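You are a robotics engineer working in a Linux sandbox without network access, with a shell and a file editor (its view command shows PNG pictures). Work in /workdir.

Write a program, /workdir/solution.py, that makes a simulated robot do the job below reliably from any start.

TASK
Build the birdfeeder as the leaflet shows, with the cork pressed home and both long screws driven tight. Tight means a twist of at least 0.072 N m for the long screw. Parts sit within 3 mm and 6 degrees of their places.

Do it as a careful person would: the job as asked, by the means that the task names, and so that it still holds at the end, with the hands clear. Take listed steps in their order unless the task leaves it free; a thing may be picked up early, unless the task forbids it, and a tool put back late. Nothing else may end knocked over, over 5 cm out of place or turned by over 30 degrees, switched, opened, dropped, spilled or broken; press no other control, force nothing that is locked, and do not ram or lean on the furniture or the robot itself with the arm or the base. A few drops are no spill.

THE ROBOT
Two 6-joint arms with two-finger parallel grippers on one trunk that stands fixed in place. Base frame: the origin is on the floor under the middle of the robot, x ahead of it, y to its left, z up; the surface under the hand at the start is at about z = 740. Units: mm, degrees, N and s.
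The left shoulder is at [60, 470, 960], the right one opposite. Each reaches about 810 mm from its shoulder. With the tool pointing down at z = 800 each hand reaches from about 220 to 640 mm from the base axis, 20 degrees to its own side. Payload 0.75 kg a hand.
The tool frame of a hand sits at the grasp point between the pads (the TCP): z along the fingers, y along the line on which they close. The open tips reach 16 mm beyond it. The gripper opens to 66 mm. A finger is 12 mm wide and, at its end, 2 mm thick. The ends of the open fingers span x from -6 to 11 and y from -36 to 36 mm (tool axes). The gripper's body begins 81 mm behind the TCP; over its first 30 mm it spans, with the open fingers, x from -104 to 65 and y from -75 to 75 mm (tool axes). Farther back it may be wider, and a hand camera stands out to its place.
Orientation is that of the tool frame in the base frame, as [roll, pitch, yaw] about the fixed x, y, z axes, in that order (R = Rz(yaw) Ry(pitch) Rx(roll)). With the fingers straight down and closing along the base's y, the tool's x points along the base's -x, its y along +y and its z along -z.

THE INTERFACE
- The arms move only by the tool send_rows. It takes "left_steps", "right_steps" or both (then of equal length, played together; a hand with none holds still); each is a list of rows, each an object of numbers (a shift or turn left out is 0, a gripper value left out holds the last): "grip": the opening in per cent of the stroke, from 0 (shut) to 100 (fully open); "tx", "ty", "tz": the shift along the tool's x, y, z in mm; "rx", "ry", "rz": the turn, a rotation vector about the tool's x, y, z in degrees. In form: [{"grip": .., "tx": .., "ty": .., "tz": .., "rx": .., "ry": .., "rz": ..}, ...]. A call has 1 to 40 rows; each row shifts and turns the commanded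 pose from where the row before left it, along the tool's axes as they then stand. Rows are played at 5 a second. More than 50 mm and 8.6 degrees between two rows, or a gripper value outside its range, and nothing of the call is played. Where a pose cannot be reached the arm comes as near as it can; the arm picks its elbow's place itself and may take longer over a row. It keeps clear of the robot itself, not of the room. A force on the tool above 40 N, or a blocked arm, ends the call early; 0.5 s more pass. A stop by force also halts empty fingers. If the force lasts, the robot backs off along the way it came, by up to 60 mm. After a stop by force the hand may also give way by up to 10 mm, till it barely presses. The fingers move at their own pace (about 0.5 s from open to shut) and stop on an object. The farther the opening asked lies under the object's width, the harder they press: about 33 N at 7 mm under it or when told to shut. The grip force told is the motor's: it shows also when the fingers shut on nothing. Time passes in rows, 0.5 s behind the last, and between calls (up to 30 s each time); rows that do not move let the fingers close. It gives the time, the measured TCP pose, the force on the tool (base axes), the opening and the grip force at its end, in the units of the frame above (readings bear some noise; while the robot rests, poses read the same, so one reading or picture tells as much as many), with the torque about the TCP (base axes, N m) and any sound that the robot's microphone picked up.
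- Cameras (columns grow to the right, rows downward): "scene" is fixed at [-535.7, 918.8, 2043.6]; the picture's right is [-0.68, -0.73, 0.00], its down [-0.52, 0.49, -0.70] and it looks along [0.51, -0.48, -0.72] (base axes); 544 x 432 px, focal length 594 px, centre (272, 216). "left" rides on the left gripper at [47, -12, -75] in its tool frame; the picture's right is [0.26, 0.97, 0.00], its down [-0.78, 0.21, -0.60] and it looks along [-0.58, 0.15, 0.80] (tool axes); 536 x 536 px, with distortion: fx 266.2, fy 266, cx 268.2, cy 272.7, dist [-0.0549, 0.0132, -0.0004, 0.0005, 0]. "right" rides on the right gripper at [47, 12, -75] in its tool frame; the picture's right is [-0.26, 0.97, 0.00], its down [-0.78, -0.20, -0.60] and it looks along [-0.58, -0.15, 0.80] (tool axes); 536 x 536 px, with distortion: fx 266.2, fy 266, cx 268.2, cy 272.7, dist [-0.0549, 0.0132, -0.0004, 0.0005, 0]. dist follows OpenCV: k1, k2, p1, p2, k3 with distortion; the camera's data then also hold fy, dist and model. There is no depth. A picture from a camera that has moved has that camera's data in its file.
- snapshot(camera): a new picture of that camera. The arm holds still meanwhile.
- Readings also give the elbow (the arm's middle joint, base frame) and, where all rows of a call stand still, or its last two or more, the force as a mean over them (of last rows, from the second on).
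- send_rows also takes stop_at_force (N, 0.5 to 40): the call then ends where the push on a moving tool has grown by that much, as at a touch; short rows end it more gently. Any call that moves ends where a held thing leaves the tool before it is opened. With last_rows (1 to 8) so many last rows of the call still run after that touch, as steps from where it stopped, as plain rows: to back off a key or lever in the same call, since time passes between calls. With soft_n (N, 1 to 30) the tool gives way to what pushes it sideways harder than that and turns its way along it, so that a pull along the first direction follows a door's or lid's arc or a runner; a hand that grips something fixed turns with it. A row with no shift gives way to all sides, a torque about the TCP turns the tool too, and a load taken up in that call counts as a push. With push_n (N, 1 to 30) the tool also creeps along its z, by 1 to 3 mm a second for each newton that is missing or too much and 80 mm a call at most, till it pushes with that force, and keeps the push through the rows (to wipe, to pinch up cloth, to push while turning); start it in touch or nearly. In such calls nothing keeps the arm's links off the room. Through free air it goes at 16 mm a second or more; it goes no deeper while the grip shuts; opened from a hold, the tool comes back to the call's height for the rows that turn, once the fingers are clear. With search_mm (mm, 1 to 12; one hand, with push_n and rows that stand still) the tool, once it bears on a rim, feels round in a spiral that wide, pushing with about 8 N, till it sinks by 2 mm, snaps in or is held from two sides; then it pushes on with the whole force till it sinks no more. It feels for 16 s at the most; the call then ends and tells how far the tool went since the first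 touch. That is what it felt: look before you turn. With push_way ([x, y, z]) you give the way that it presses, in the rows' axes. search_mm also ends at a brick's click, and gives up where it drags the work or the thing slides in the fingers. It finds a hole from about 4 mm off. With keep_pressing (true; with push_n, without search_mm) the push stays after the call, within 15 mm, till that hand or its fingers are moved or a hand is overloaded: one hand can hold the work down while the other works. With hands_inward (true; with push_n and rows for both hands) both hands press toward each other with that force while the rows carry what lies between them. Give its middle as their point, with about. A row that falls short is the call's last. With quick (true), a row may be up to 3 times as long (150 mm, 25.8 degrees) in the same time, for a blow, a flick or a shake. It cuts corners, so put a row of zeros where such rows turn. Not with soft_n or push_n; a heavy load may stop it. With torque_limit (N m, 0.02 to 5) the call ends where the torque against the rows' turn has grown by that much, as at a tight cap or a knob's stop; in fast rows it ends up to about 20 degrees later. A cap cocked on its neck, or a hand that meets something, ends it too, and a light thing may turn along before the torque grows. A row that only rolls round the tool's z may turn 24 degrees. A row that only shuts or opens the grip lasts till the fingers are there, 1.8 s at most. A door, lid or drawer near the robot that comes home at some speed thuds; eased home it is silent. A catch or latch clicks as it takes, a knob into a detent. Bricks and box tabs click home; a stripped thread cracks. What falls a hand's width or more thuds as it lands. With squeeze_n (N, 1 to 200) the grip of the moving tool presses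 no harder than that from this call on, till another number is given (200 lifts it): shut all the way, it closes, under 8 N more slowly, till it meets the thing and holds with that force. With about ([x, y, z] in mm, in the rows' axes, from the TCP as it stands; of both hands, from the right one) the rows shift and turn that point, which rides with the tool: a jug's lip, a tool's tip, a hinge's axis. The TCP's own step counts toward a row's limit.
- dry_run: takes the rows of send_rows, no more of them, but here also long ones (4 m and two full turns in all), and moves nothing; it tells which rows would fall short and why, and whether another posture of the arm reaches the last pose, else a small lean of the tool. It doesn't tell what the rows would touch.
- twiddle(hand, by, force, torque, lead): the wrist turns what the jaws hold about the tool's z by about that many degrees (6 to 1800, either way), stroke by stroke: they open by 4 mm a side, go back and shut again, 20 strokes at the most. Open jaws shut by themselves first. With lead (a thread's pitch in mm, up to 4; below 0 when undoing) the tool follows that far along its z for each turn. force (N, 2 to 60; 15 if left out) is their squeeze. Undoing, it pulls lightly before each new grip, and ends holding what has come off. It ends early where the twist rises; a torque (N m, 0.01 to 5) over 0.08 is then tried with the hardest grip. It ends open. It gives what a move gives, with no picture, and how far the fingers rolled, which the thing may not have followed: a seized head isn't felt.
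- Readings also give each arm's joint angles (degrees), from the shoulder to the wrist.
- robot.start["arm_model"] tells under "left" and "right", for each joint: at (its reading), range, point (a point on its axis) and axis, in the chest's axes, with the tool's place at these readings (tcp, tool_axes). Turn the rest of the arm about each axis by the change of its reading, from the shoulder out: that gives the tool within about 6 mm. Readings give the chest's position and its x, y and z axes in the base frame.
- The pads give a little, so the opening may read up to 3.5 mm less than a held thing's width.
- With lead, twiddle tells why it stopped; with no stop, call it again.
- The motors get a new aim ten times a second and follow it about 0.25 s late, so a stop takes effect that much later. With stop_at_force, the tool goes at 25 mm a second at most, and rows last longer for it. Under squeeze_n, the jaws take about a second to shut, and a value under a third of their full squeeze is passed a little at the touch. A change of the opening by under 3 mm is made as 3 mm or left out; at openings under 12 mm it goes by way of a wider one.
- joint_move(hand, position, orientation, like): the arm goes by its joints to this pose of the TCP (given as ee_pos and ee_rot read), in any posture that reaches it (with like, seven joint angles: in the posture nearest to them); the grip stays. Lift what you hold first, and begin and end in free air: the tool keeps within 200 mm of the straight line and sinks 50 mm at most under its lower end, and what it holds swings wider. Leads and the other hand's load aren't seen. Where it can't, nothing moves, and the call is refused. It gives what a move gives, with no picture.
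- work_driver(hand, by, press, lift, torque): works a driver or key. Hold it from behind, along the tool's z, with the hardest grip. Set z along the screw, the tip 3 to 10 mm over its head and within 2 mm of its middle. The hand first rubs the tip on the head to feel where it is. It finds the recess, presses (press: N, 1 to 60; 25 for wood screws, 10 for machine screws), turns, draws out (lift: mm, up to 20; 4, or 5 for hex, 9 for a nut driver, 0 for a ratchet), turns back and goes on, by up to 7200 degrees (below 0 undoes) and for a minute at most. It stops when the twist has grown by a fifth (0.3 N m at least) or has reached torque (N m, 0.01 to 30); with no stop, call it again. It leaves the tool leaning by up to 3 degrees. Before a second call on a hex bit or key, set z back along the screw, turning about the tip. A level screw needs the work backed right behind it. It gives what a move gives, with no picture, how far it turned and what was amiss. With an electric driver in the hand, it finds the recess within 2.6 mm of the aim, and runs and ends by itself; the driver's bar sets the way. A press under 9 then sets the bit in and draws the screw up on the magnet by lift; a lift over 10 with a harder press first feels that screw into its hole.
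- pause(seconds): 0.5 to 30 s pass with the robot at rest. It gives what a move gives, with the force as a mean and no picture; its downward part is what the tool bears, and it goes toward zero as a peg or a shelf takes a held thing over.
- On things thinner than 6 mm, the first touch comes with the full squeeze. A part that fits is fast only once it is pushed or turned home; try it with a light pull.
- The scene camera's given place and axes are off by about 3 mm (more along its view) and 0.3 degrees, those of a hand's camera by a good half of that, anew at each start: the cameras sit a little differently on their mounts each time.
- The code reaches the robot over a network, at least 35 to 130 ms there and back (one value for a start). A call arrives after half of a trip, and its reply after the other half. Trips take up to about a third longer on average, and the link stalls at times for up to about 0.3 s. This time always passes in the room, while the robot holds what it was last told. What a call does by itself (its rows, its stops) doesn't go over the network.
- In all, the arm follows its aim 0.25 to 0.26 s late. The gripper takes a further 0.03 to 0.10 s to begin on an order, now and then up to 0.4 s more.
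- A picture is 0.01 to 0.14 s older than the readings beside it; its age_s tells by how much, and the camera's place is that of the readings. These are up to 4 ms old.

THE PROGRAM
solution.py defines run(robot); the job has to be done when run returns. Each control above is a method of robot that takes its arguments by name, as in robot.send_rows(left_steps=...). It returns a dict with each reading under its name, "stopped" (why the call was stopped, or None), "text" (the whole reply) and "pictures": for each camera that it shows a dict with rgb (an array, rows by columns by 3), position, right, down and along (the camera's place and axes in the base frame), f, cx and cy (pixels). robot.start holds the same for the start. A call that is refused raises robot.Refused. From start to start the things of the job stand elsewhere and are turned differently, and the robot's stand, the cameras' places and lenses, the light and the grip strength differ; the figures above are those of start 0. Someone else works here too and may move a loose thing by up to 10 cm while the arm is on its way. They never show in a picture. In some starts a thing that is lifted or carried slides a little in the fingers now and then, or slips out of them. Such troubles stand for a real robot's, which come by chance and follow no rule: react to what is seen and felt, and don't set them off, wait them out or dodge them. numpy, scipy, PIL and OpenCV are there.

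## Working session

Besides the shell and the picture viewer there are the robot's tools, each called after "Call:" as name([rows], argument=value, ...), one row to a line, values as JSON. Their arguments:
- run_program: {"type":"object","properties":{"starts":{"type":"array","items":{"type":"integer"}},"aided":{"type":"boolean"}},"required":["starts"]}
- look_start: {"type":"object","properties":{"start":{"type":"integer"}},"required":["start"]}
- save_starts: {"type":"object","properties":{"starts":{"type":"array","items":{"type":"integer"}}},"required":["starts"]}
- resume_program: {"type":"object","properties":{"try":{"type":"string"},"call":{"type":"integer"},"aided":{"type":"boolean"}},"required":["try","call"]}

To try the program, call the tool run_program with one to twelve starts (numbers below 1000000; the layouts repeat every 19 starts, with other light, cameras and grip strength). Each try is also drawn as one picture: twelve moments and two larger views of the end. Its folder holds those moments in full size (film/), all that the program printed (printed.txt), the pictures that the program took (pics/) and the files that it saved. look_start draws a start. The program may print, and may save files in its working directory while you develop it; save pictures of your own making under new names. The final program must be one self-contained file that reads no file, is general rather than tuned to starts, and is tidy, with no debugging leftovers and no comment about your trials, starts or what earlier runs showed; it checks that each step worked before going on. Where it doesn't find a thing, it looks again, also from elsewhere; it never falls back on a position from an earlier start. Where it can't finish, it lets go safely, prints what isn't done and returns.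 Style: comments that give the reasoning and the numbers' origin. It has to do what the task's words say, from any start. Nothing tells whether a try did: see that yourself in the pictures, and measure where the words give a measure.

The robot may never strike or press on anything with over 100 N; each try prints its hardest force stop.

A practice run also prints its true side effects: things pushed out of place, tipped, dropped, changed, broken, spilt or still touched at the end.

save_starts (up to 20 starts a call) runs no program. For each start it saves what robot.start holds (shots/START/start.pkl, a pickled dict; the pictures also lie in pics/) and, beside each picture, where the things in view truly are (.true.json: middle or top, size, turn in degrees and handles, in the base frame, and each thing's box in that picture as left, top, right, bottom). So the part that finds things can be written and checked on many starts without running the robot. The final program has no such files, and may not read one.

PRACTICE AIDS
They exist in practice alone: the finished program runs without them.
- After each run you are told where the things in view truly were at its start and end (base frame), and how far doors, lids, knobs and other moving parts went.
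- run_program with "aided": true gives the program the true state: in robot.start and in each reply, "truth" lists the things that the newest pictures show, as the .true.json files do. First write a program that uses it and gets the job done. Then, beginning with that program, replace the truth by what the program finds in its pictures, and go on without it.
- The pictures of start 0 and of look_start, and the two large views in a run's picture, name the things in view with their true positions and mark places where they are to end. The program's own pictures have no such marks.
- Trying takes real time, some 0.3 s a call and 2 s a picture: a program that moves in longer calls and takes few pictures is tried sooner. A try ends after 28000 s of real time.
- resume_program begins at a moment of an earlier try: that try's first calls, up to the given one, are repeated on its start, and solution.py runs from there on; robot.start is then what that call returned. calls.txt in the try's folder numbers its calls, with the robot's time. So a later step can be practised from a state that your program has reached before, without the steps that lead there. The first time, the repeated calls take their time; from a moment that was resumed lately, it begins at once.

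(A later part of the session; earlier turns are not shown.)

```bash
cd /workdir && cat src/e_view.py src/g_space.py src/h_bench.py
```

```text
# ----------------------------------------------------------------------------
# Pictures: a thing's pose is measured by laying its shape's edges on the picture's edges.
# ----------------------------------------------------------------------------
def given_pose(picture):
    axes = np.c_[picture['right'], picture['down'], picture['along']]
    return pose(picture['position'], Rotation.from_matrix(axes).as_matrix())


class Lens:
    def __init__(self, picture):
        self.size = np.asarray(picture['rgb']).shape[1::-1]
        self.focal = np.array([picture['f'], picture.get('fy', picture['f'])], float)
        self.centre = np.array([picture['cx'], picture['cy']], float)
        self.dist = np.array(picture.get('dist', np.zeros(5)), float)

    def project(self, points):
        z = np.maximum(points[:, 2], 1.0)
        x, y = np.clip(points[:, 0] / z, -2, 2), np.clip(points[:, 1] / z, -2, 2)
        k1, k2, p1, p2, k3 = self.dist
        r2 = x * x + y * y
        gain = 1 + r2 * (k1 + r2 * (k2 + r2 * k3))
        return np.stack([x * gain + 2 * p1 * x * y + p2 * (r2 + 2 * x * x),
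                         y * gain + 2 * p2 * x * y + p1 * (r2 + 2 * y * y)], 1) * self.focal + self.centre

    def rays(self, pixels):
        matrix = np.array([[self.focal[0], 0, self.centre[0]], [0, self.focal[1], self.centre[1]], [0, 0, 1]])
        return np.c_[cv2.undistortPoints(np.asarray(pixels, float)[:, None], matrix, self.dist)[:, 0], np.ones(len(pixels))]


class Edges:
    """Samples of a shape's edges as a camera sees them from the pose T."""

    def __init__(self, lens, rows, T, step):
        self.rows = rows
        points = apply(T, rows[:, :3])
        self.pixel = lens.project(points)
        flow = np.stack([lens.project(points + 0.01 * T[:3, k]) - self.pixel for k in range(3)], 1) * 100
        along = np.einsum('nk,nkp->np', rows[:, 3:6], flow)
        self.normal = unit(along) @ np.array([[0., 1], [-1, 0]])
        across = np.einsum('nkp,np->nk', flow, self.normal)
        # Pixels across the edge for each unit of a twist in the shape's axes.
        self.J = np.c_[across, np.cross(rows[:, :3], across)]
        # Samples closer than 4 pixels share their noise.
        self.share = np.minimum(np.linalg.norm(along, axis=1) * step / 4, 1.5)
        self.zoom = np.linalg.norm(across, axis=1)

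    def weights(self, trust):
        """A sample scatters by 0.6 pixels; a whole line is off by 0.15 pixels and 0.08 mm besides."""
        weight = trust * self.share / 0.6 ** 2
        line = np.unique(self.rows[:, 12], return_inverse=True)[1]
        return weight / (1 + np.bincount(line, weight)[line] * (0.15 ** 2 + (0.08 * self.zoom) ** 2))


class Viewpoint:
    """A hand's camera at the joint angles q, with the picture's area that its own fingers cover."""

    def __init__(self, arm, q, width):
        self.arm, self.lens, self.q = arm, arm.lens, q
        self.blocked = np.ones(self.lens.size[::-1], np.uint8)
        self.blocked[4:-4, 4:-4] = 0
        for points in arm.fingers(width):
            # Grown by 1.2 mm for the camera's uncertain place on the hand.
            grown = np.vstack([points + s * 1.2 * axis for s in SIGNS for axis in (EX, EY, EZ)])
            self.cover(self.blocked, apply(inv(arm.camera_on_hand()), grown))

    def cover(self, mask, points):
        """Marks the outline of a convex body, given by points in the camera's frame, with a rim of 2 pixels."""
        outline = cv2.convexHull((points[:, :2] / np.maximum(points[:, 2:], 3)).astype(np.float32))[:, 0]
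        outline = np.linspace(outline, np.roll(outline, -1, 0), 5, endpoint=False, axis=1).reshape(-1, 2)
        outline = np.rint(self.lens.project(np.c_[outline, np.ones(len(outline))] * 10)).astype(np.int32)
        cv2.fillPoly(mask, [outline], 1)
        cv2.polylines(mask, [outline], True, 1, 5)

    def pose(self):
        return self.arm.pose(self.q) @ self.arm.camera_on_hand()

    def locate(self):
        T, J = self.arm.locate(self.q)
        T = T @ self.arm.camera_on_hand()
        J[:, self.arm.block.start + 18:self.arm.block.start + 24] += adjoint(T)
        return T, J

    def shows(self, points):
        """Which points, in the camera's frame, fall on the free part of the picture."""
        u, v = np.clip(np.rint(self.lens.project(points)).astype(int), 0, np.array(self.lens.size) - 1).T
        return (points[:, 2] > 10) & (self.blocked[v, u] == 0)

    def visible(self, shape, T, screens=(), stride=1):
        """The edge samples in sight; screens are other shapes with their poses in the camera's frame."""
        eye = inv(T)[:3, 3]
        rows = shape.edges(eye)[::stride]
        rows = rows[self.shows(apply(T, rows[:, :3]))]
        lifted = rows[:, :3] + 0.4 * unit(eye - rows[:, :3]) + 0.2 * (rows[:, 6:9] + rows[:, 9:12])
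        for other, To, margin in [(shape, T, -0.15)] + [(other, To, 0.3) for other, To in screens]:
            if len(rows):
                back = inv(To)
                keep = ~other.hides(back[:3, 3], apply(back @ T, lifted), margin)
                rows, lifted = rows[keep], lifted[keep]
        return rows


class Match:
    """A fitted pose in the camera's frame. weight and pull: the normal equations of the edges alone.
    support: the share of the expected edges that the picture shows there. length: those, in pixels."""

    def __init__(self, T, weight, pull, support, length):
        self.T, self.weight, self.pull, self.support, self.length = T, weight, pull, support, length


class View(Viewpoint):
    def __init__(self, arm, picture, q, width):
        super().__init__(arm, q, width)
        self.image = cv2.GaussianBlur(np.asarray(picture['rgb'], np.float32), (0, 0), 0.6)
        # Most of a picture is plain, so its median slope is the camera's grain.
        slope = np.linalg.norm(self.image[::4, 2::4] - self.image[::4, :-2:4][:, :self.image[:, 2::4].shape[1]], axis=2) / 2
        self.grain = float(np.median(slope[self.blocked[::4, 2::4] == 0]))

    def colours(self):
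        """How well each pixel fits each colour class, from 0 to 1. The log ratios of red to green and of
        green to blue do not depend on the light; the grey of table and wall gives the camera's cast."""
        log = np.log(self.image + 6)
        u, v = log[..., 0] - log[..., 1], log[..., 1] - log[..., 2]
        grey = (np.abs(u - 0.04) < 0.15) & (np.abs(v - 0.09) < 0.15) & (self.image[..., 1] > 50) & (self.blocked == 0)
        u, v = (u - np.median(u[grey]), v - np.median(v[grey])) if grey.sum() > 2000 else (u - 0.04, v - 0.09)

        def ramp(value, none, full):
            return np.clip((value - none) / (full - none), 0, 1)

        return {'wood': ramp(u, 0.22, 0.34) * ramp(v - u, -0.3, -0.1) * ramp(v - u, 0.35, 0.22),
                'pale': ramp(v, 0.08, 0.2) * ramp(u, 0, 0.08) * ramp(u, 0.4, 0.3) * ramp(v - u, 0.4, 0.25),
                'green': ramp(u, -0.06, -0.16) * ramp(v, 0, 0.1), 'red': ramp(u - v, 0.3, 0.6),
                'grey': ramp(np.hypot(u, v), 0.26, 0.12)}

    def edgels(self):
        """The picture's edge pixels: the row and column of each, its ray, that of the next along its edge, and its clearness."""
        gx, gy = (cv2.Sobel(self.image, cv2.CV_32F, dx, 1 - dx, scale=1 / 8) for dx in (1, 0))
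        xx, xy, yy = (gx * gx).sum(2), (gx * gy).sum(2), (gy * gy).sum(2)
        slope, across = np.sqrt(xx + yy), np.arctan2(2 * xy, xx - yy) / 2
        v, u = np.nonzero((slope > 1.5 + 1.5 * self.grain) & (self.blocked == 0))
        cos, sin, here = np.cos(across[v, u]), np.sin(across[v, u]), slope[v, u]
        du, dv = np.rint(cos).astype(int), np.rint(sin).astype(int)
        crest = (here > slope[v - dv, u - du]) & (here >= slope[v + dv, u + du])
        strength = here[crest] - 1 - 1.2 * self.grain
        return ((v[crest], u[crest]), self.lens.rays(np.c_[u, v][crest]), self.lens.rays(np.c_[u - sin, v + cos][crest]),
                strength / (strength + 6))

    def slopes(self, edges, reach):
        """The colour's slope across each sample, from -reach to reach pixels in half pixels."""
        steps = np.arange(-reach - 0.5, reach + 0.6, 0.5)
        along = edges.normal @ np.array([[0., 1], [-1, 0]])
        profile = 0
        for side in (-1.2, 0, 1.2):
            at = ((edges.pixel + side * along)[:, None] + steps[:, None] * edges.normal[:, None]).astype(np.float32)
            profile = profile + cv2.remap(self.image, at, None, cv2.INTER_CUBIC, borderMode=cv2.BORDER_REPLICATE) / 3
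        return np.linalg.norm(profile[:, 2:] - profile[:, :-2], axis=2)

    def peaks(self, edges, reach):
        """The places of the slope's peaks across each sample, and how clearly each is an edge (0 to 1)."""
        slope = self.slopes(edges, reach + 0.5)
        before, here, after = slope[:, :-2], slope[:, 1:-1], slope[:, 2:]
        strength = np.where((here > before) & (here >= after), np.maximum(here - 1 - 1.2 * self.grain, 0), 0)
        offset = 0.25 * (before - after) / np.minimum(before - 2 * here + after, -1e-6)
        return np.arange(-reach, reach + 0.1, 0.5) + np.clip(offset, -0.25, 0.25), strength / (strength + 6)

    def nearest(self, edges, tolerance):
        offset, clear = self.peaks(edges, int(2 * tolerance + 1))
        trust = clear / (1 + (offset / tolerance) ** 2) ** 2
        best = np.arange(len(trust)), trust.argmax(1)
        return offset[best], trust[best]

    def refine(self, shape, T, rows, expected, prior, tolerances):
        """Gauss-Newton steps; the prior holds what the edges leave free."""
        for tolerance in tolerances:
            edges = Edges(self.lens, rows, T, shape.step)
            offset, trust = self.nearest(edges, tolerance)
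            weight = edges.weights(trust) * min(1, 0.8 / tolerance) ** 2
            H, pull = edges.J.T @ (weight[:, None] * edges.J), edges.J.T @ (weight * offset)
            step = np.linalg.solve(H + prior, pull - prior @ to_twist(inv(expected) @ T))
            T = T @ from_twist(step)
        shown = trust @ edges.share
        return Match(T, H, pull - H @ step, shown / max(edges.share.sum(), 1e-6), 4 * shown)

    def match(self, shape, expected, doubt, screens=(), guess=None, search=8.0):
        """The best fit near the expected pose, whose covariance is doubt. Parallel edges make many wrong
        fits, so poses are drawn at random around the best so far, up to some `search` pixels, till that
        brings nothing better: once where the doubt spans two pixels, four times where it spans eight."""
        T = expected if guess is None else guess
        prior = np.linalg.inv(doubt + np.diag(spread(0.05, 0.02) ** 2))
        random = np.random.default_rng(0)
        best, idle, patience = -np.inf, 0, 1
        while idle < patience:
            rows = self.visible(shape, T, screens)
            if len(rows) < 8:
                return None
            few = rows[::1 + len(rows) // 250]
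            edges = Edges(self.lens, few, T, shape.step * len(rows) / len(few))
            moves = edges.J.T @ edges.J / len(few)
            scatter = np.linalg.inv(prior / 4 + moves / search ** 2)
            wide = math.sqrt(np.trace(moves @ scatter))
            starts = [T] + (self.draw(edges, T, scatter, moves, wide, random) if wide > 1.5 else [])
            fits = [self.refine(shape, start, few, expected, prior, (2, 1.3, 0.8)) for start in starts]
            errors = [to_twist(inv(expected) @ fit.T) for fit in fits]
            # One standard deviation against the prior counts as much as a pixel and a half of edge.
            merit = [fit.length * len(rows) / len(few) - 1.5 * e @ prior @ e for fit, e in zip(fits, errors)]
            idle = 0 if max(merit) > best + 0.03 * abs(max(merit)) + 1 else idle + 1
            best, T, patience = max(best, *merit), fits[int(np.argmax(merit))].T, min(int(wide / 4), 4)
        rows = self.visible(shape, T, screens)
        return self.refine(shape, T, rows, expected, prior, (1, 0.7, 0.7)) if len(rows) >= 8 else None

    def draw(self, edges, T, scatter, moves, wide, random):
        """Up to four distinct poses that lay the samples on edges, each draw narrower than the one before."""
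        reach = int(2 * wide + 3)
        clear = self.peaks(edges, reach)[1].astype(np.float32)
        twists = random.standard_normal((2000, 6)) @ np.linalg.cholesky(scatter).T * random.uniform(0.2, 1, (2000, 1))
        for blur, count in ((max(wide / 8, 1), 16), (max(wide / 16, 0.8), 10), (0.7, 4)):
            table = cv2.GaussianBlur(cv2.dilate(clear, np.ones((1, 1 + 2 * int(2 * blur)))), (0, 1), 2 * blur)
            place = np.clip(np.rint(2 * (twists @ edges.J.T + reach)).astype(int), 0, table.shape[1] - 1)
            twists, best = twists[np.argsort(-(table[np.arange(len(table)), place] @ edges.share))], []
            while len(best) < count and len(twists):
                best.append(twists[0])
                twists = twists[(((twists - best[-1]) @ moves) * (twists - best[-1])).sum(1) > (1.5 * blur) ** 2]
            narrow = np.linalg.cholesky(np.linalg.inv(np.linalg.inv(scatter) + moves / blur ** 2))
            twists = np.repeat(best, 100, 0) + random.standard_normal((100 * len(best), 6)) @ narrow.T * 0.7
        return [T @ from_twist(twist) for twist in best]


# ----------------------------------------------------------------------------
# Room to move.
# ----------------------------------------------------------------------------
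LINK = 42.0      # an arm's half thickness
BERTH = 22.0     # kept on journeys: the tool trails its aim and cuts corners by some 10 mm


class Space:
    """What one hand has to keep clear of: the table, the stand, solids as (shape, pose), and the other
    arm in some postures. A load is a (shape, pose in the hand)."""

    def __init__(self, hand, solids, other=None, postures=(), furniture=True):
        self.hand, self.solids, self.furniture = hand, list(solids), furniture
        self.bones = np.vstack([other.bones(q) for q in postures]) if postures else np.zeros((0, 3))
        for q in postures:
            self.solids += [(shape, other.pose(q) @ T) for shape, T in [(other.gripper(OPENING), np.eye(4))] + other.load()]
        self.middles = np.array([apply(T, shape.middle) for shape, T in self.solids]).reshape(-1, 3)
        self.radii = np.array([shape.radius for shape, _ in self.solids])

    def gaps(self, q, width, load=(), enough=BERTH):
        """The room to each obstacle, up to enough."""
        hand = self.hand
        T, gripper, bones = hand.pose(q), hand.gripper(width), hand.bones(q)
        if self.furniture:
            # The robot keeps its commanded pose off the stand by itself, and then stops short.
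            yield gap(STAND, np.eye(4), gripper, hand.links(q + hand.lag(q, 0))[0], enough + 3) - 3
        for shape, at in [(gripper, T)] + [(shape, T @ held) for shape, held in load]:
            if self.furniture:
                yield apply(at, shape.corners)[:, 2].min() - TABLE
                yield gap(STAND, np.eye(4), shape, at, enough + 2) - 2
            for k in np.flatnonzero(np.linalg.norm(self.middles - apply(at, shape.middle), axis=1)
                                    < self.radii + shape.radius + enough):
                yield gap(shape, at, *self.solids[k], enough)
            if len(self.bones):
                yield shape.distance(apply(inv(at), self.bones)).min() - LINK
        apart = np.linalg.norm(self.middles[:, None] - bones, axis=2).min(1, initial=np.inf)
        for k in np.flatnonzero(apart < self.radii + LINK + enough):
            shape, at = self.solids[k]
            yield shape.distance(apply(inv(at), bones)).min() - LINK
        yield np.linalg.norm(self.bones[:, None] - bones, axis=2).min(initial=np.inf) - 2 * LINK

    def room(self, q, width, load=(), enough=BERTH):
        return min(enough, *self.gaps(q, width, load, enough))

    def crowding(self, q, width, load=(), least=0.5):
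        """A cost for every obstacle within 12 mm; infinite where one is closer than `least`."""
        cost = 0.0
        for room in self.gaps(q, width, load, 12.0):
            if room < least:
                return math.inf
            cost += (max(12 - room, 0) / 8) ** 3
        return cost

    def raised(self, q, by):
        """The joints with the tool shifted, and drawn toward the shoulder where it is then out of reach."""
        T = shifted(self.hand.links(q)[0], by)
        wrist = T[:3, 3] - WRIST * T[:3, 2] - self.hand.shoulder
        beyond = np.linalg.norm(wrist[:2]) - math.sqrt(max((REACH - 10) ** 2 - wrist[2] ** 2, 0))
        q_up = self.hand.solve(shifted(T, -max(beyond, 0) * unit(wrist * (1, 1, 0))), strict=False)
        return np.clip(q + wrap(q_up - q), LOWEST + 5, HIGHEST - 5)

    def route(self, start, goal, width, load=(), tries=60):
        """Joint waypoints by way of a point over either end, with the corners cut: as low as gives the full
        berth, which grows from what there is at the ends. Then by points drawn at random; None if all fail."""
        ends = [self.room(q, width, load) - 1.5 for q in (start, goal)]
        random = np.random.default_rng(0)
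        rises = [(a * EZ, b * EZ) for a, b in ((0, 0), (40, 40), (90, 40), (40, 90), (100, 100), (170, 40), (40, 170),
                                               (170, 170), (250, 100), (100, 250), (260, 260))]
        rises += [random.uniform((-1, -1, 0.3), (1, 1, 1.6), (2, 3)) * random.uniform(30, 200, (2, 1)) for _ in range(tries)]
        for first, second in rises:
            corners = np.array([start, self.raised(start, first), self.raised(goal, second), goal])
            path = np.vstack([np.linspace(a, b, 1 + int(np.abs(b - a).max() / 2), endpoint=False)
                              for a, b in zip(corners, corners[1:])] + [goal])
            for _ in range(8):
                path[1:-1] = (path[:-2] + path[1:-1] + path[2:]) / 3
            poses = [self.hand.links(q)[0] for q in path]
            length = np.r_[0, np.cumsum([size_of(inv(a) @ b) for a, b in zip(poses, poses[1:])])]
            need = np.minimum(BERTH - 0.1, np.minimum(ends[0] + np.maximum(length - 20, 0) / 6,
                                                      ends[1] + np.maximum(length[-1] - length - 20, 0) / 6))
            if all(room >= need[k] for k in random.permutation(len(path)) for room in self.gaps(path[k], width, load)):
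                return path[1:]
        return None


# ----------------------------------------------------------------------------
# The bench: both hands and all things found so far.
# ----------------------------------------------------------------------------
# Till the table has been searched, everything up to the height of a standing driver counts as taken,
# and so does the far side, where the leaflet leans.
UNSEEN = [(Shape([box(150, 900, -700, 700, TABLE, TABLE + 230, False)], step=50), np.eye(4)),
          (Shape([box(650, 900, -700, 700, TABLE, TABLE + 270, False)], step=50), np.eye(4))]


class Bench:
    def __init__(self, robot):
        self.robot, self.belief, self.things, self.unseen = robot, Belief(), [], UNSEEN
        self.left, self.right = self.hands = Hand(self, 'left'), Hand(self, 'right')

    def call(self, control, **arguments):
        try:
            reply = getattr(self.robot, control)(**arguments)
        except self.robot.Refused as refusal:
            raise Trouble(f'{control} was refused: {refusal}') from None
        for hand in self.hands:
            if hand.name + '_ee_pos' in reply:
                hand.moved_to(hand.solve(hand.reading(reply), strict=False))
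                hand.width = reply[hand.name + '_grip_width']
        return reply

    def other(self, hand):
        return self.right if hand is self.left else self.left

    def of(self, kind):
        return [thing for thing in self.things if thing.kind is kind]

    def solids(self, without=()):
        """The things that are in no hand."""
        return self.unseen + [(thing.shape, thing.pose()) for thing in self.things
                              if thing not in without and thing.parent not in self.hands and not thing.lost]

    def space(self, hand, without=(), postures=None):
        """The other arm counts where it stands, unless other postures, or none, are given."""
        other = self.other(hand)
        return Space(hand, self.solids(without), other, [other.q] if postures is None else postures)

    def make_way(self, hand, postures):
        """Parks the other arm if it is near any of the postures."""
        other = self.other(hand)
        space = Space(hand, [], other, [other.q], furniture=False)
        if any(space.room(q, OPENING, hand.load(), 30) < 30 for q in postures if q is not None):
            self.park(other)

    def travel(self, hand, goal, width=None):
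        """Takes the hand to the joint angles; the other arm makes way if it has to."""
        if goal is None:
            raise Trouble(f'the {hand.name} arm cannot reach')
        widest = max(hand.width, width or 0)
        path = self.space(hand).route(hand.q, goal, widest, hand.load())
        if path is None and self.park(self.other(hand)):
            path = self.space(hand).route(hand.q, goal, widest, hand.load())
        if path is None:
            raise Trouble(f'no free way for the {hand.name} arm')
        hand.follow(path, FAST if hand.held is None else 0.75 * FAST, width)

    def visit(self, hand, postures):
        """Takes the empty hand to the first of the postures that has a free way; tells whether one had."""
        for q in postures:
            if q is hand.q:
                return True
            path = self.space(hand).route(hand.q, q, OPENING, tries=10)
            if path is not None:
                hand.follow(path, FAST, OPENING)
                return True
        return False

    def park(self, hand):
        """Takes the hand to its own side, high up; tells whether it had to move."""
        goal = hand.joints_for(pose((290, 470 * hand.side, 1070), facing(0)))
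        if np.abs(goal - hand.q).max() < 5:
            return False
        path = self.space(hand).route(hand.q, goal, hand.width, hand.load())
        if path is None:
            raise Trouble(f'no free way for the {hand.name} arm')
        hand.follow(path, FAST)
        return True

    def snap(self, hand):
        picture = self.call('snapshot', camera=hand.name)['pictures'][hand.name]
        hand.moved_to(hand.solve(given_pose(picture) @ inv(hand.mount), strict=False))
        return View(hand, picture, hand.q, hand.width)

    def add(self, kind, T, deviations, parent=None):
        self.things.append(Thing(self.belief, kind, T, deviations, parent))
        return self.things[-1]

    def screens(self, point, thing=None):
        """What may hide the thing from a viewpoint: the other things and the other gripper, in the camera's frame."""
        other, back = self.other(point.arm), inv(point.pose())
        solids = [(t.shape, t.pose()) for t in self.things if t is not thing and not t.lost] + [(other.gripper(), other.pose())]
        return [(shape, back @ T) for shape, T in solids]

    def measure(self, view, thing, upset=None, guess=None):
        """Fits the thing in the view and learns from it; None if it is not seen there. upset: the covariance
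        of a disturbance that it may have had, which is believed if it brings clearly more edges to fit."""
        screens = self.screens(view, thing)
        expected, doubt = self.belief.relative(view, thing)[0], self.belief.doubt(view, thing)
        match = view.match(thing.shape, expected, doubt, screens, guess, 8 if guess is None else 12)
        moved = None if upset is None else view.match(thing.shape, expected, doubt + upset, screens)
        if moved and match and moved.length < 1.12 * match.length + 15:
            moved = None
        match = moved or match
        note('  see', view.arm.name[0], thing.kind.name, 'MOVED' if moved else '', match and '%.2f %d' % (match.support, match.length), match and tw(inv(expected) @ match.T))  # DEV
        record(thing.kind.name, expected, match and match.T)  # DEV
        if match is None or match.support < thing.kind.least or match.length < 30:
            return None
        if moved:
            self.belief.loosen(thing.block, upset)
        self.belief.learn(view, thing, match.T, match.weight, match.pull)
        return match
```

```bash
cd /workdir && cat src/i_find.py src/j_survey.py
```

```text
# ----------------------------------------------------------------------------
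# Finding things. Edges and colours of several views are laid on level planes over the table: at a
# thing's own height the views agree. Its pattern is then slid and turned over these planes.
# ----------------------------------------------------------------------------
CELL, STOREY = 3.0, 4.0   # mm between the cells, and between the planes


@functools.lru_cache(None)
def pattern(kind, rest):
    """In a resting pose: points of the level edges seen from above with their tangents, points inside the
    thing, and points around it."""
    shape, T, random = kind.shape, kind.rests[rest], np.random.default_rng(0)
    eye = apply(inv(T), (0, 0, 5000))
    rows = shape.edges(eye)
    rows = rows[~shape.hides(eye, rows[:, :3] + unit(eye) + 0.2 * (rows[:, 6:9] + rows[:, 9:12]))]
    points, tangents = apply(T, rows[:, :3]), rows[:, 3:6] @ T[:3, :3].T
    level = random.permutation(np.flatnonzero(np.abs(tangents[:, 2]) < 0.5))[:110]
    cloud = shape.middle + (shape.half + 12) * random.uniform(-1, 1, (40000, 3))
    placed = apply(T, cloud)
    placed[:, 2] = np.rint(placed[:, 2] / (2 * STOREY)) * 2 * STOREY
    depth = np.where(placed[:, 2] > 0, shape.distance(apply(inv(T), placed)), np.inf)
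    return points[level], tangents[level], placed[depth < -1.2][:30], placed[(depth > 7) & (depth < 12)][:30]


class Chart:
    """The evidence of some views for things whose middle lies between the corners low and high. What the
    known solids cover counts as unseen, so that nothing is found twice."""

    def __init__(self, views, low, high, known=(), reach=125.0, blur=2.0):
        self.views, self.blur, self.rim = views, blur, int(reach / CELL)
        self.low = np.array(low, float)
        self.size = 4 * ((np.array(high) - self.low) // (4 * CELL)).astype(int) + 4
        self.corner, self.extent = self.low - self.rim * CELL, self.size + 2 * self.rim
        self.cameras, self.free, self.memory, rows = [view.pose() for view in views], [], {}, []
        for view, T in zip(views, self.cameras):
            blocked = view.blocked.copy()
            for shape, at in known:
                for prism in shape.prisms:
                    points = apply(inv(T) @ at, prism.corners)
                    if points[:, 2].max() > 10:
                        view.cover(blocked, points)
            self.free.append(1 - blocked.astype(np.float32))
            pixel, ray, onward, clear = view.edgels
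            ray, onward = ray @ T[:3, :3].T, onward @ T[:3, :3].T
            use = (ray[:, 2] < -0.25) & (blocked[pixel] == 0)
            run = ray[use, :2] / -ray[use, 2:]
            step = onward[use, :2] / -onward[use, 2:] - run
            angle, length = 2 * np.arctan2(step[:, 1], step[:, 0]), np.linalg.norm(step, axis=1) * clear[use]
            rows.append(np.c_[np.tile(T[:3, 3], (len(run), 1)), run, length * np.cos(angle), length * np.sin(angle)])
        self.edgels = np.vstack(rows)

    @staticmethod
    def trust(drop, run):
        """The weight of a sight that runs so far sideways for each millimetre that it drops."""
        return (drop > 20) * np.minimum(330 / np.maximum(drop, 20), 1.2) ** 2 / (1 + (run ** 2).sum(1)) ** 1.5

    def lay_out(self, images, z):
        """The weighted sum of an image for each view over a plane. Every fourth cell is projected."""
        if ('sights', z) not in self.memory:
            coarse = -(-self.extent // 4)
            grid = self.corner + CELL * (4 * np.stack(np.indices(coarse), -1).reshape(-1, 2) + 1.5)
            self.memory['sights', z] = sights = []
            for view, T in zip(self.views, self.cameras):
                drop, points = T[2, 3] - TABLE - z, apply(inv(T), np.c_[grid, np.full(len(grid), TABLE + z)])
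                weight = self.trust(drop, (grid - T[:2, 3]) / max(drop, 20)) * (points[:, 2] > 10)
                sights.append([part.astype(np.float32).reshape(*coarse, -1) for part in (view.lens.project(points), weight)])
        total = 0
        for image, free, sight in zip(images, self.free, self.memory['sights', z]):
            pixels, weight = (cv2.resize(part, None, fx=4, fy=4) for part in sight)
            total = total + weight * cv2.remap(image * free, pixels, None, cv2.INTER_LINEAR)
        return total[:self.extent[0], :self.extent[1]]

    def plane(self, name, z):
        """'seen': the sum of the views' weights. 'edges': two planes, for the cosine and the sine of twice
        an edge's heading, in which clutter cancels. Any other name: the share of that colour."""
        if (name, z) in self.memory:
            return self.memory[name, z]
        if name == 'seen':
            plane = self.lay_out([1] * len(self.views), z) + 0.12
        elif name == 'edges':
            eye, run, drop = self.edgels[:, :2], self.edgels[:, 3:5], self.edgels[:, 2] - TABLE - z
            cell = np.rint((eye + run * drop[:, None] - self.corner) / CELL).astype(int)
            inside = ((cell >= 0) & (cell < self.extent)).all(1)
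            weight = (self.trust(drop, run) * drop)[inside] * 2.5 * self.blur / CELL ** 2
            sums = [np.bincount(cell[inside] @ (self.extent[1], 1), weight * part, self.extent.prod())
                    for part in self.edgels[inside, 5:].T]
            plane = np.array([cv2.GaussianBlur(part.reshape(self.extent), (0, 0), self.blur / CELL) for part in sums])
            plane /= self.plane('seen', 2 * STOREY * round(z / (2 * STOREY)))
            plane = (plane / np.sqrt(0.3 + (plane ** 2).sum(0))).astype(np.float32)
        else:
            plane = self.lay_out([view.colours[name] for view in self.views], z) / self.plane('seen', z)
        self.memory[name, z] = plane
        return plane

    def scores(self, kind, rest, yaw):
        def add(total, plane, point, share):
            i, j = np.clip(np.rint(point[:2] / CELL).astype(int), -self.rim, self.rim) + self.rim
            cv2.scaleAdd(plane[i:i + self.size[0], j:j + self.size[1]], share, total, total)

        points, tangents, inside, around = (p @ turn(EZ, yaw).T for p in pattern(kind, rest))
        edge, colour = np.zeros((2, *self.size), np.float32)
        for point, tangent in zip(points, tangents):
            angle = 2 * math.atan2(tangent[1], tangent[0])
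            for plane, share in zip(self.plane('edges', STOREY * round(point[2] / STOREY)), (math.cos(angle), math.sin(angle))):
                add(edge, plane, point, share / len(points))
        for cloud, share in ((inside, 1), (around, -0.5)):
            for point in cloud:
                add(colour, self.plane(kind.colour, point[2]), point, share / len(cloud))
        return np.maximum(edge, 0) * np.maximum(colour, 0)

    def places(self, kind, count, yaws=(0, 180)):
        """The likeliest poses, best first, with their scores. The yaw goes in steps of 5 mm at the thing's ends."""
        yaws = np.arange(yaws[0], min(yaws[0] + kind.symmetry, yaws[1]), min(15, 300 / kind.shape.half[:2].max()))
        tries = list(itertools.product(range(len(kind.rests)), yaws))
        best, which = np.zeros(self.size, np.float32), np.zeros(self.size, int)
        for k, (rest, yaw) in enumerate(tries):
            score = self.scores(kind, rest, yaw)
            which[score > best] = k
            best = np.maximum(best, score)
        peaks = np.argwhere((best == cv2.dilate(best, np.ones((9, 9)))) & (best > 0.005))
        found = []
        for peak in peaks[np.argsort(-best[tuple(peaks.T)])][:count]:
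            rest, yaw = tries[which[tuple(peak)]]
            found.append((flat(*self.low + CELL * peak, TABLE, yaw) @ kind.rests[rest], best[tuple(peak)]))
        return found


# ----------------------------------------------------------------------------
# The survey: views from above, which calibrate the arms on the base and cover the table.
# ----------------------------------------------------------------------------
LOW, HIGH = (170, -500), (750, 590)   # the corners of the table's part that is within reach
CELLS = np.array([(x, y, TABLE + 15.0) for x in range(LOW[0] + 10, HIGH[0], 25) for y in range(LOW[1], HIGH[1], 25)])
# Large and plain things first: each hides its own edges from the search for the next.
STOCK = ((LEAFLET, 1), (ROOF, 1), (DRIVER, 1), (DRIVER_BLOCK, 1), (SCREW_BLOCK, 1), (PERCH_RACK, 1), (GABLE, 2), (WEDGE, 1),
         (PANE_RACK, 1), (PERCH, 2), (CORK, 1), (HANGER, 1))


def lying(kind, mm, degrees):
    """The deviations of a thing that rests on the table; a round one has no yaw to be unsure of."""
    return spread((mm, mm, 0.2), (0.1, 0.1, degrees if kind.symmetry > 15 else 0.1))


class Survey:
    def __init__(self, bench):
        self.bench, self.views, self.base = bench, [], None
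        self.seen = np.zeros(len(CELLS))
        self.outlooks = {hand: self.draw_outlooks(hand) for hand in bench.hands}

    def draw_outlooks(self, hand):
        """Viewpoints drawn at random high over the hand's side: joints, how well each cell shows, camera."""
        space, random, found = Space(hand, UNSEEN), np.random.default_rng(1), []
        point = Viewpoint(hand, hand.q, OPENING)
        while len(found) < 400:
            x, y, z, yaw, pitch, roll = random.uniform((200, -20, 1010, -130, -25, -20), (560, 560, 1090, 130, 35, 20))
            point.q = hand.joints_for(pose((x, y * hand.side, z), facing(yaw, pitch, roll)), margin=12)
            if point.q is not None and point.q[4] > 25 and abs(point.q[3]) < 70 and space.room(point.q, OPENING) >= BERTH:
                found.append((point.q, self.quality(point), point.pose()))
        return found

    @staticmethod
    def quality(point):
        """For each cell: 1 where a millimetre of it covers 0.6 pixels or more."""
        T = point.pose()
        sight = CELLS - T[:3, 3]
        density = point.lens.focal[0] ** 2 * -sight[:, 2] / np.linalg.norm(sight, axis=1) ** 3
        return np.minimum(density / 0.6 ** 2, 1) * point.shows(apply(inv(T), CELLS))

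    def view_from(self, hand, merit):
        """Takes a picture from the outlook of most merit for the way there. None is used twice."""
        outlooks = self.outlooks[hand]
        outlooks.sort(key=lambda outlook: merit(*outlook) / (1 + np.abs(outlook[0] - hand.q).max() / 250))
        q = outlooks.pop()[0]
        self.bench.make_way(hand, [q])
        self.bench.travel(hand, q, OPENING)
        self.views.append(self.bench.snap(hand))
        self.seen += self.quality(self.views[-1])
        return self.views[-1]

    def calibrate(self, hand):
        """Four views of the base from unlike postures. Till then the camera may be 6 degrees off, so the
        base is searched for in each picture anew."""
        point, postures = Viewpoint(hand, hand.q, OPENING), []
        middle = np.linalg.norm(CELLS[:, :2] - (460, 20), axis=1) < 200

        def merit(q, cells, camera):
            if self.base is None:
                return np.minimum(cells, np.maximum(1.2 - self.seen, 0.1))[middle].sum()
            points = apply(inv(camera) @ self.base.T, BASE.shape.wire[::20])
            unlike = min([80] + [np.linalg.norm((q - p) * (1, 1, 1, 1.5, 1.5, 0.5)) for p in postures])
            return point.shows(points).mean() ** 3 / np.linalg.norm(points.mean(0)) * unlike

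        for _ in range(9):
            if self.sight_base(self.view_from(hand, merit)):
                postures.append(hand.q)
            if len(postures) == 4:
                return
        raise Trouble(f'the {hand.name} camera did not find the base')

    def sight_base(self, view):
        centre, span = (np.array([460, 20]), 200) if self.base is None else (self.base.T[:2, 3], 110)
        for T, _ in Chart([view], centre - span, centre + span, blur=4).places(BASE, 2):
            guess, doubt = inv(view.pose()) @ T, np.diag(spread(20, 5) ** 2)
            match = view.match(BASE.shape, guess, doubt, search=12)
            if match and match.support > 0.55 and match.length > 600:
                if self.base is None:
                    self.base = self.bench.add(BASE, T, lying(BASE, 30, 10))
                elif np.linalg.norm((T - self.base.T)[:2, 3]) > 45:
                    self.base.put(None, T, lying(BASE, 30, 10))
                turned = abs(wrap(yaw_of(T) - yaw_of(self.base.T))) > 90
                return self.bench.measure(view, self.base, guess=match.T @ flat(0, 0, 0, 180 * turned))
        return None

    def cover(self, hand, wanted, worth):
        """More views while one brings that many cells nearer to what is wanted of each."""
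        def gain(q, cells, camera):
            return np.minimum(cells, np.maximum(wanted - self.seen, 0)).sum()

        while max(gain(*outlook) for outlook in self.outlooks[hand]) > worth:
            view = self.view_from(hand, gain)
            if self.base.parent is None and not self.base.lost:
                self.bench.measure(view, self.base)

    def examine(self, kind, T):
        """The support that the four best views give to a thing near that pose, and the pose that they fit."""
        sights = []
        for view in self.views:
            expected, screens = inv(view.pose()) @ T, self.bench.screens(view)[:-1]
            rows = view.visible(kind.shape, expected, screens, stride=4)
            if len(rows) > 3:
                sights.append((Edges(view.lens, rows, expected, 4 * kind.shape.step).share.sum(), view, expected, screens))
        shown, due, twist = 1e-6, 100.0, np.zeros(6)
        for _, view, expected, screens in sorted(sights, key=lambda sight: -sight[0])[:4]:
            match = view.match(kind.shape, expected, np.diag(spread((4, 4, 1.5), (0.4, 0.4, 3)) ** 2), screens)
            if match:
                shown, due = shown + match.length, due + match.length / max(match.support, 1e-3)
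                twist += match.length * to_twist(inv(expected) @ match.T)
        return shown / due, T @ from_twist(twist / shown * (1, 1, 0, 0, 0, 1))

    def fits_in(self, kind, T):
        """No two things share a place, but for a driver's shaft and the hole in its block."""
        drivers = self.bench.of(DRIVER) if kind is DRIVER_BLOCK else []
        if drivers and np.abs(np.abs(apply(inv(T), drivers[0].pose()[:3, 3])[:2]) - (41.5, 0)).max() > 12:
            return False
        return all(gap(kind.shape, T, thing.shape, thing.pose(), 0) > -3.5
                   for thing in self.bench.things if not thing.lost and thing not in drivers)

    def find(self, kind, count, low=LOW, high=HIGH):
        """Up to that many poses of things of the kind that are not known yet."""
        known = [(thing.shape, thing.pose()) for thing in self.bench.things if not thing.lost]
        if kind is LEAFLET:
            places = Chart(self.views, (600, -100), (900, 450), known, reach=220).places(kind, 12, (-125, -55))
        else:
            places = Chart(self.views, low, high, known).places(kind, 12)
        turns = (0, 180) if kind is GABLE else (0,)
        rated = []
        for T, score in places:
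            # A clear favourite needs no rivals; the leaflet's long edge leaves it free to slide.
            sure = sum(support > 1.5 * kind.least for _, support, _ in rated) >= count
            if score < 0.04 or sure and score < (0.8 if kind is LEAFLET else 0.9) * places[count - 1][1]:
                break
            support, T = max((self.examine(kind, T @ flat(0, 0, 0, yaw)) for yaw in turns), key=lambda fit: fit[0])
            if support > kind.least and self.fits_in(kind, T):
                rated.append((score * support ** 2, support, T))
        found = []
        for merit, support, T in sorted(rated, key=lambda rating: -rating[0]):
            note('find', kind.name, merit / support ** 2, support, T[:3, 3], yaw_of(T))  # DEV
            if all(gap(kind.shape, T, kind.shape, other, 0) >= 0 and np.linalg.norm((T - other)[:3, 3]) > 10 for other in found):
                found.append(T)
        return found[:count]

    def fill(self, holder):
        """Racks and blocks tell where their contents stand; the close look before a grasp confirms it."""
        add = self.bench.add
        if holder.kind is PANE_RACK:
            for s in SIGNS:
                add(PANE, pose((0, s * 30, 7.8)), spread((2, 0.5, 0.3), (1, 0.1, 0.3)), holder)
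        elif holder.kind is SCREW_BLOCK:
            for s in SIGNS:
                add(SCREW, pose((s * 25, 0, 6)), spread(0.5, (0.7, 0.7, 0.1)), holder)
        elif holder.kind is DRIVER_BLOCK:
            driver, = self.bench.of(DRIVER)
            x = math.copysign(41.5, apply(inv(holder.T), driver.T[:3, 3])[0])
            driver.put(holder, pose((x, 0, 18)), spread(1, (0.7, 0.7, 3)))
            add(HAND_DRIVER, pose((-x, 0, 0)), spread(1, 1), holder)

    def take_stock(self):
        """Finds everything; while something is missing the table is covered more densely."""
        bench = self.bench
        bench.park(bench.right)
        for wanted in (1.8, 3.0, 4.2):
            for hand in bench.hands:
                if wanted < 2:
                    self.calibrate(hand)
                self.cover(hand, wanted * (CELLS[:, 1] > (0 if hand is bench.left else -np.inf)), 25)
                bench.park(hand)
            for kind, count in STOCK:
                if len(bench.of(kind)) < count and (kind is not DRIVER_BLOCK or bench.of(DRIVER)):
                    for T in self.find(kind, count - len(bench.of(kind))):
                        self.fill(bench.add(kind, T, lying(kind, 3, 2)))
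            missing = [kind.name for kind, count in STOCK if len(bench.of(kind)) < count]
            if not missing:
                bench.unseen = []
                return
        raise Trouble('not found: ' + ', '.join(missing))

    def find_again(self, thing):
        """Looks for a thing that is not where it was thought to be: around there first, then everywhere."""
        last, bench = thing.pose()[:2, 3], self.bench
        thing.lost, self.views, self.seen = True, [], np.zeros(len(CELLS))
        for reach, wanted in ((170, 1.8), (300, 2.5), (1200, 3.0)):
            near = np.abs(CELLS[:, :2] - last).max(1) < reach
            for hand in sorted(bench.hands, key=lambda hand: -hand.side * last[1]):
                if hand.held is None:
                    self.cover(hand, wanted * near, 0.08 * min(near.sum(), 300))
            for T in self.find(thing.kind, 1, np.maximum(last - reach, LOW), np.minimum(last + reach, HIGH)):
                thing.put(None, T, lying(thing.kind, 3, 2))
                thing.lost = False
                return
        raise Trouble(f'the {thing.kind.name} is lost')
```

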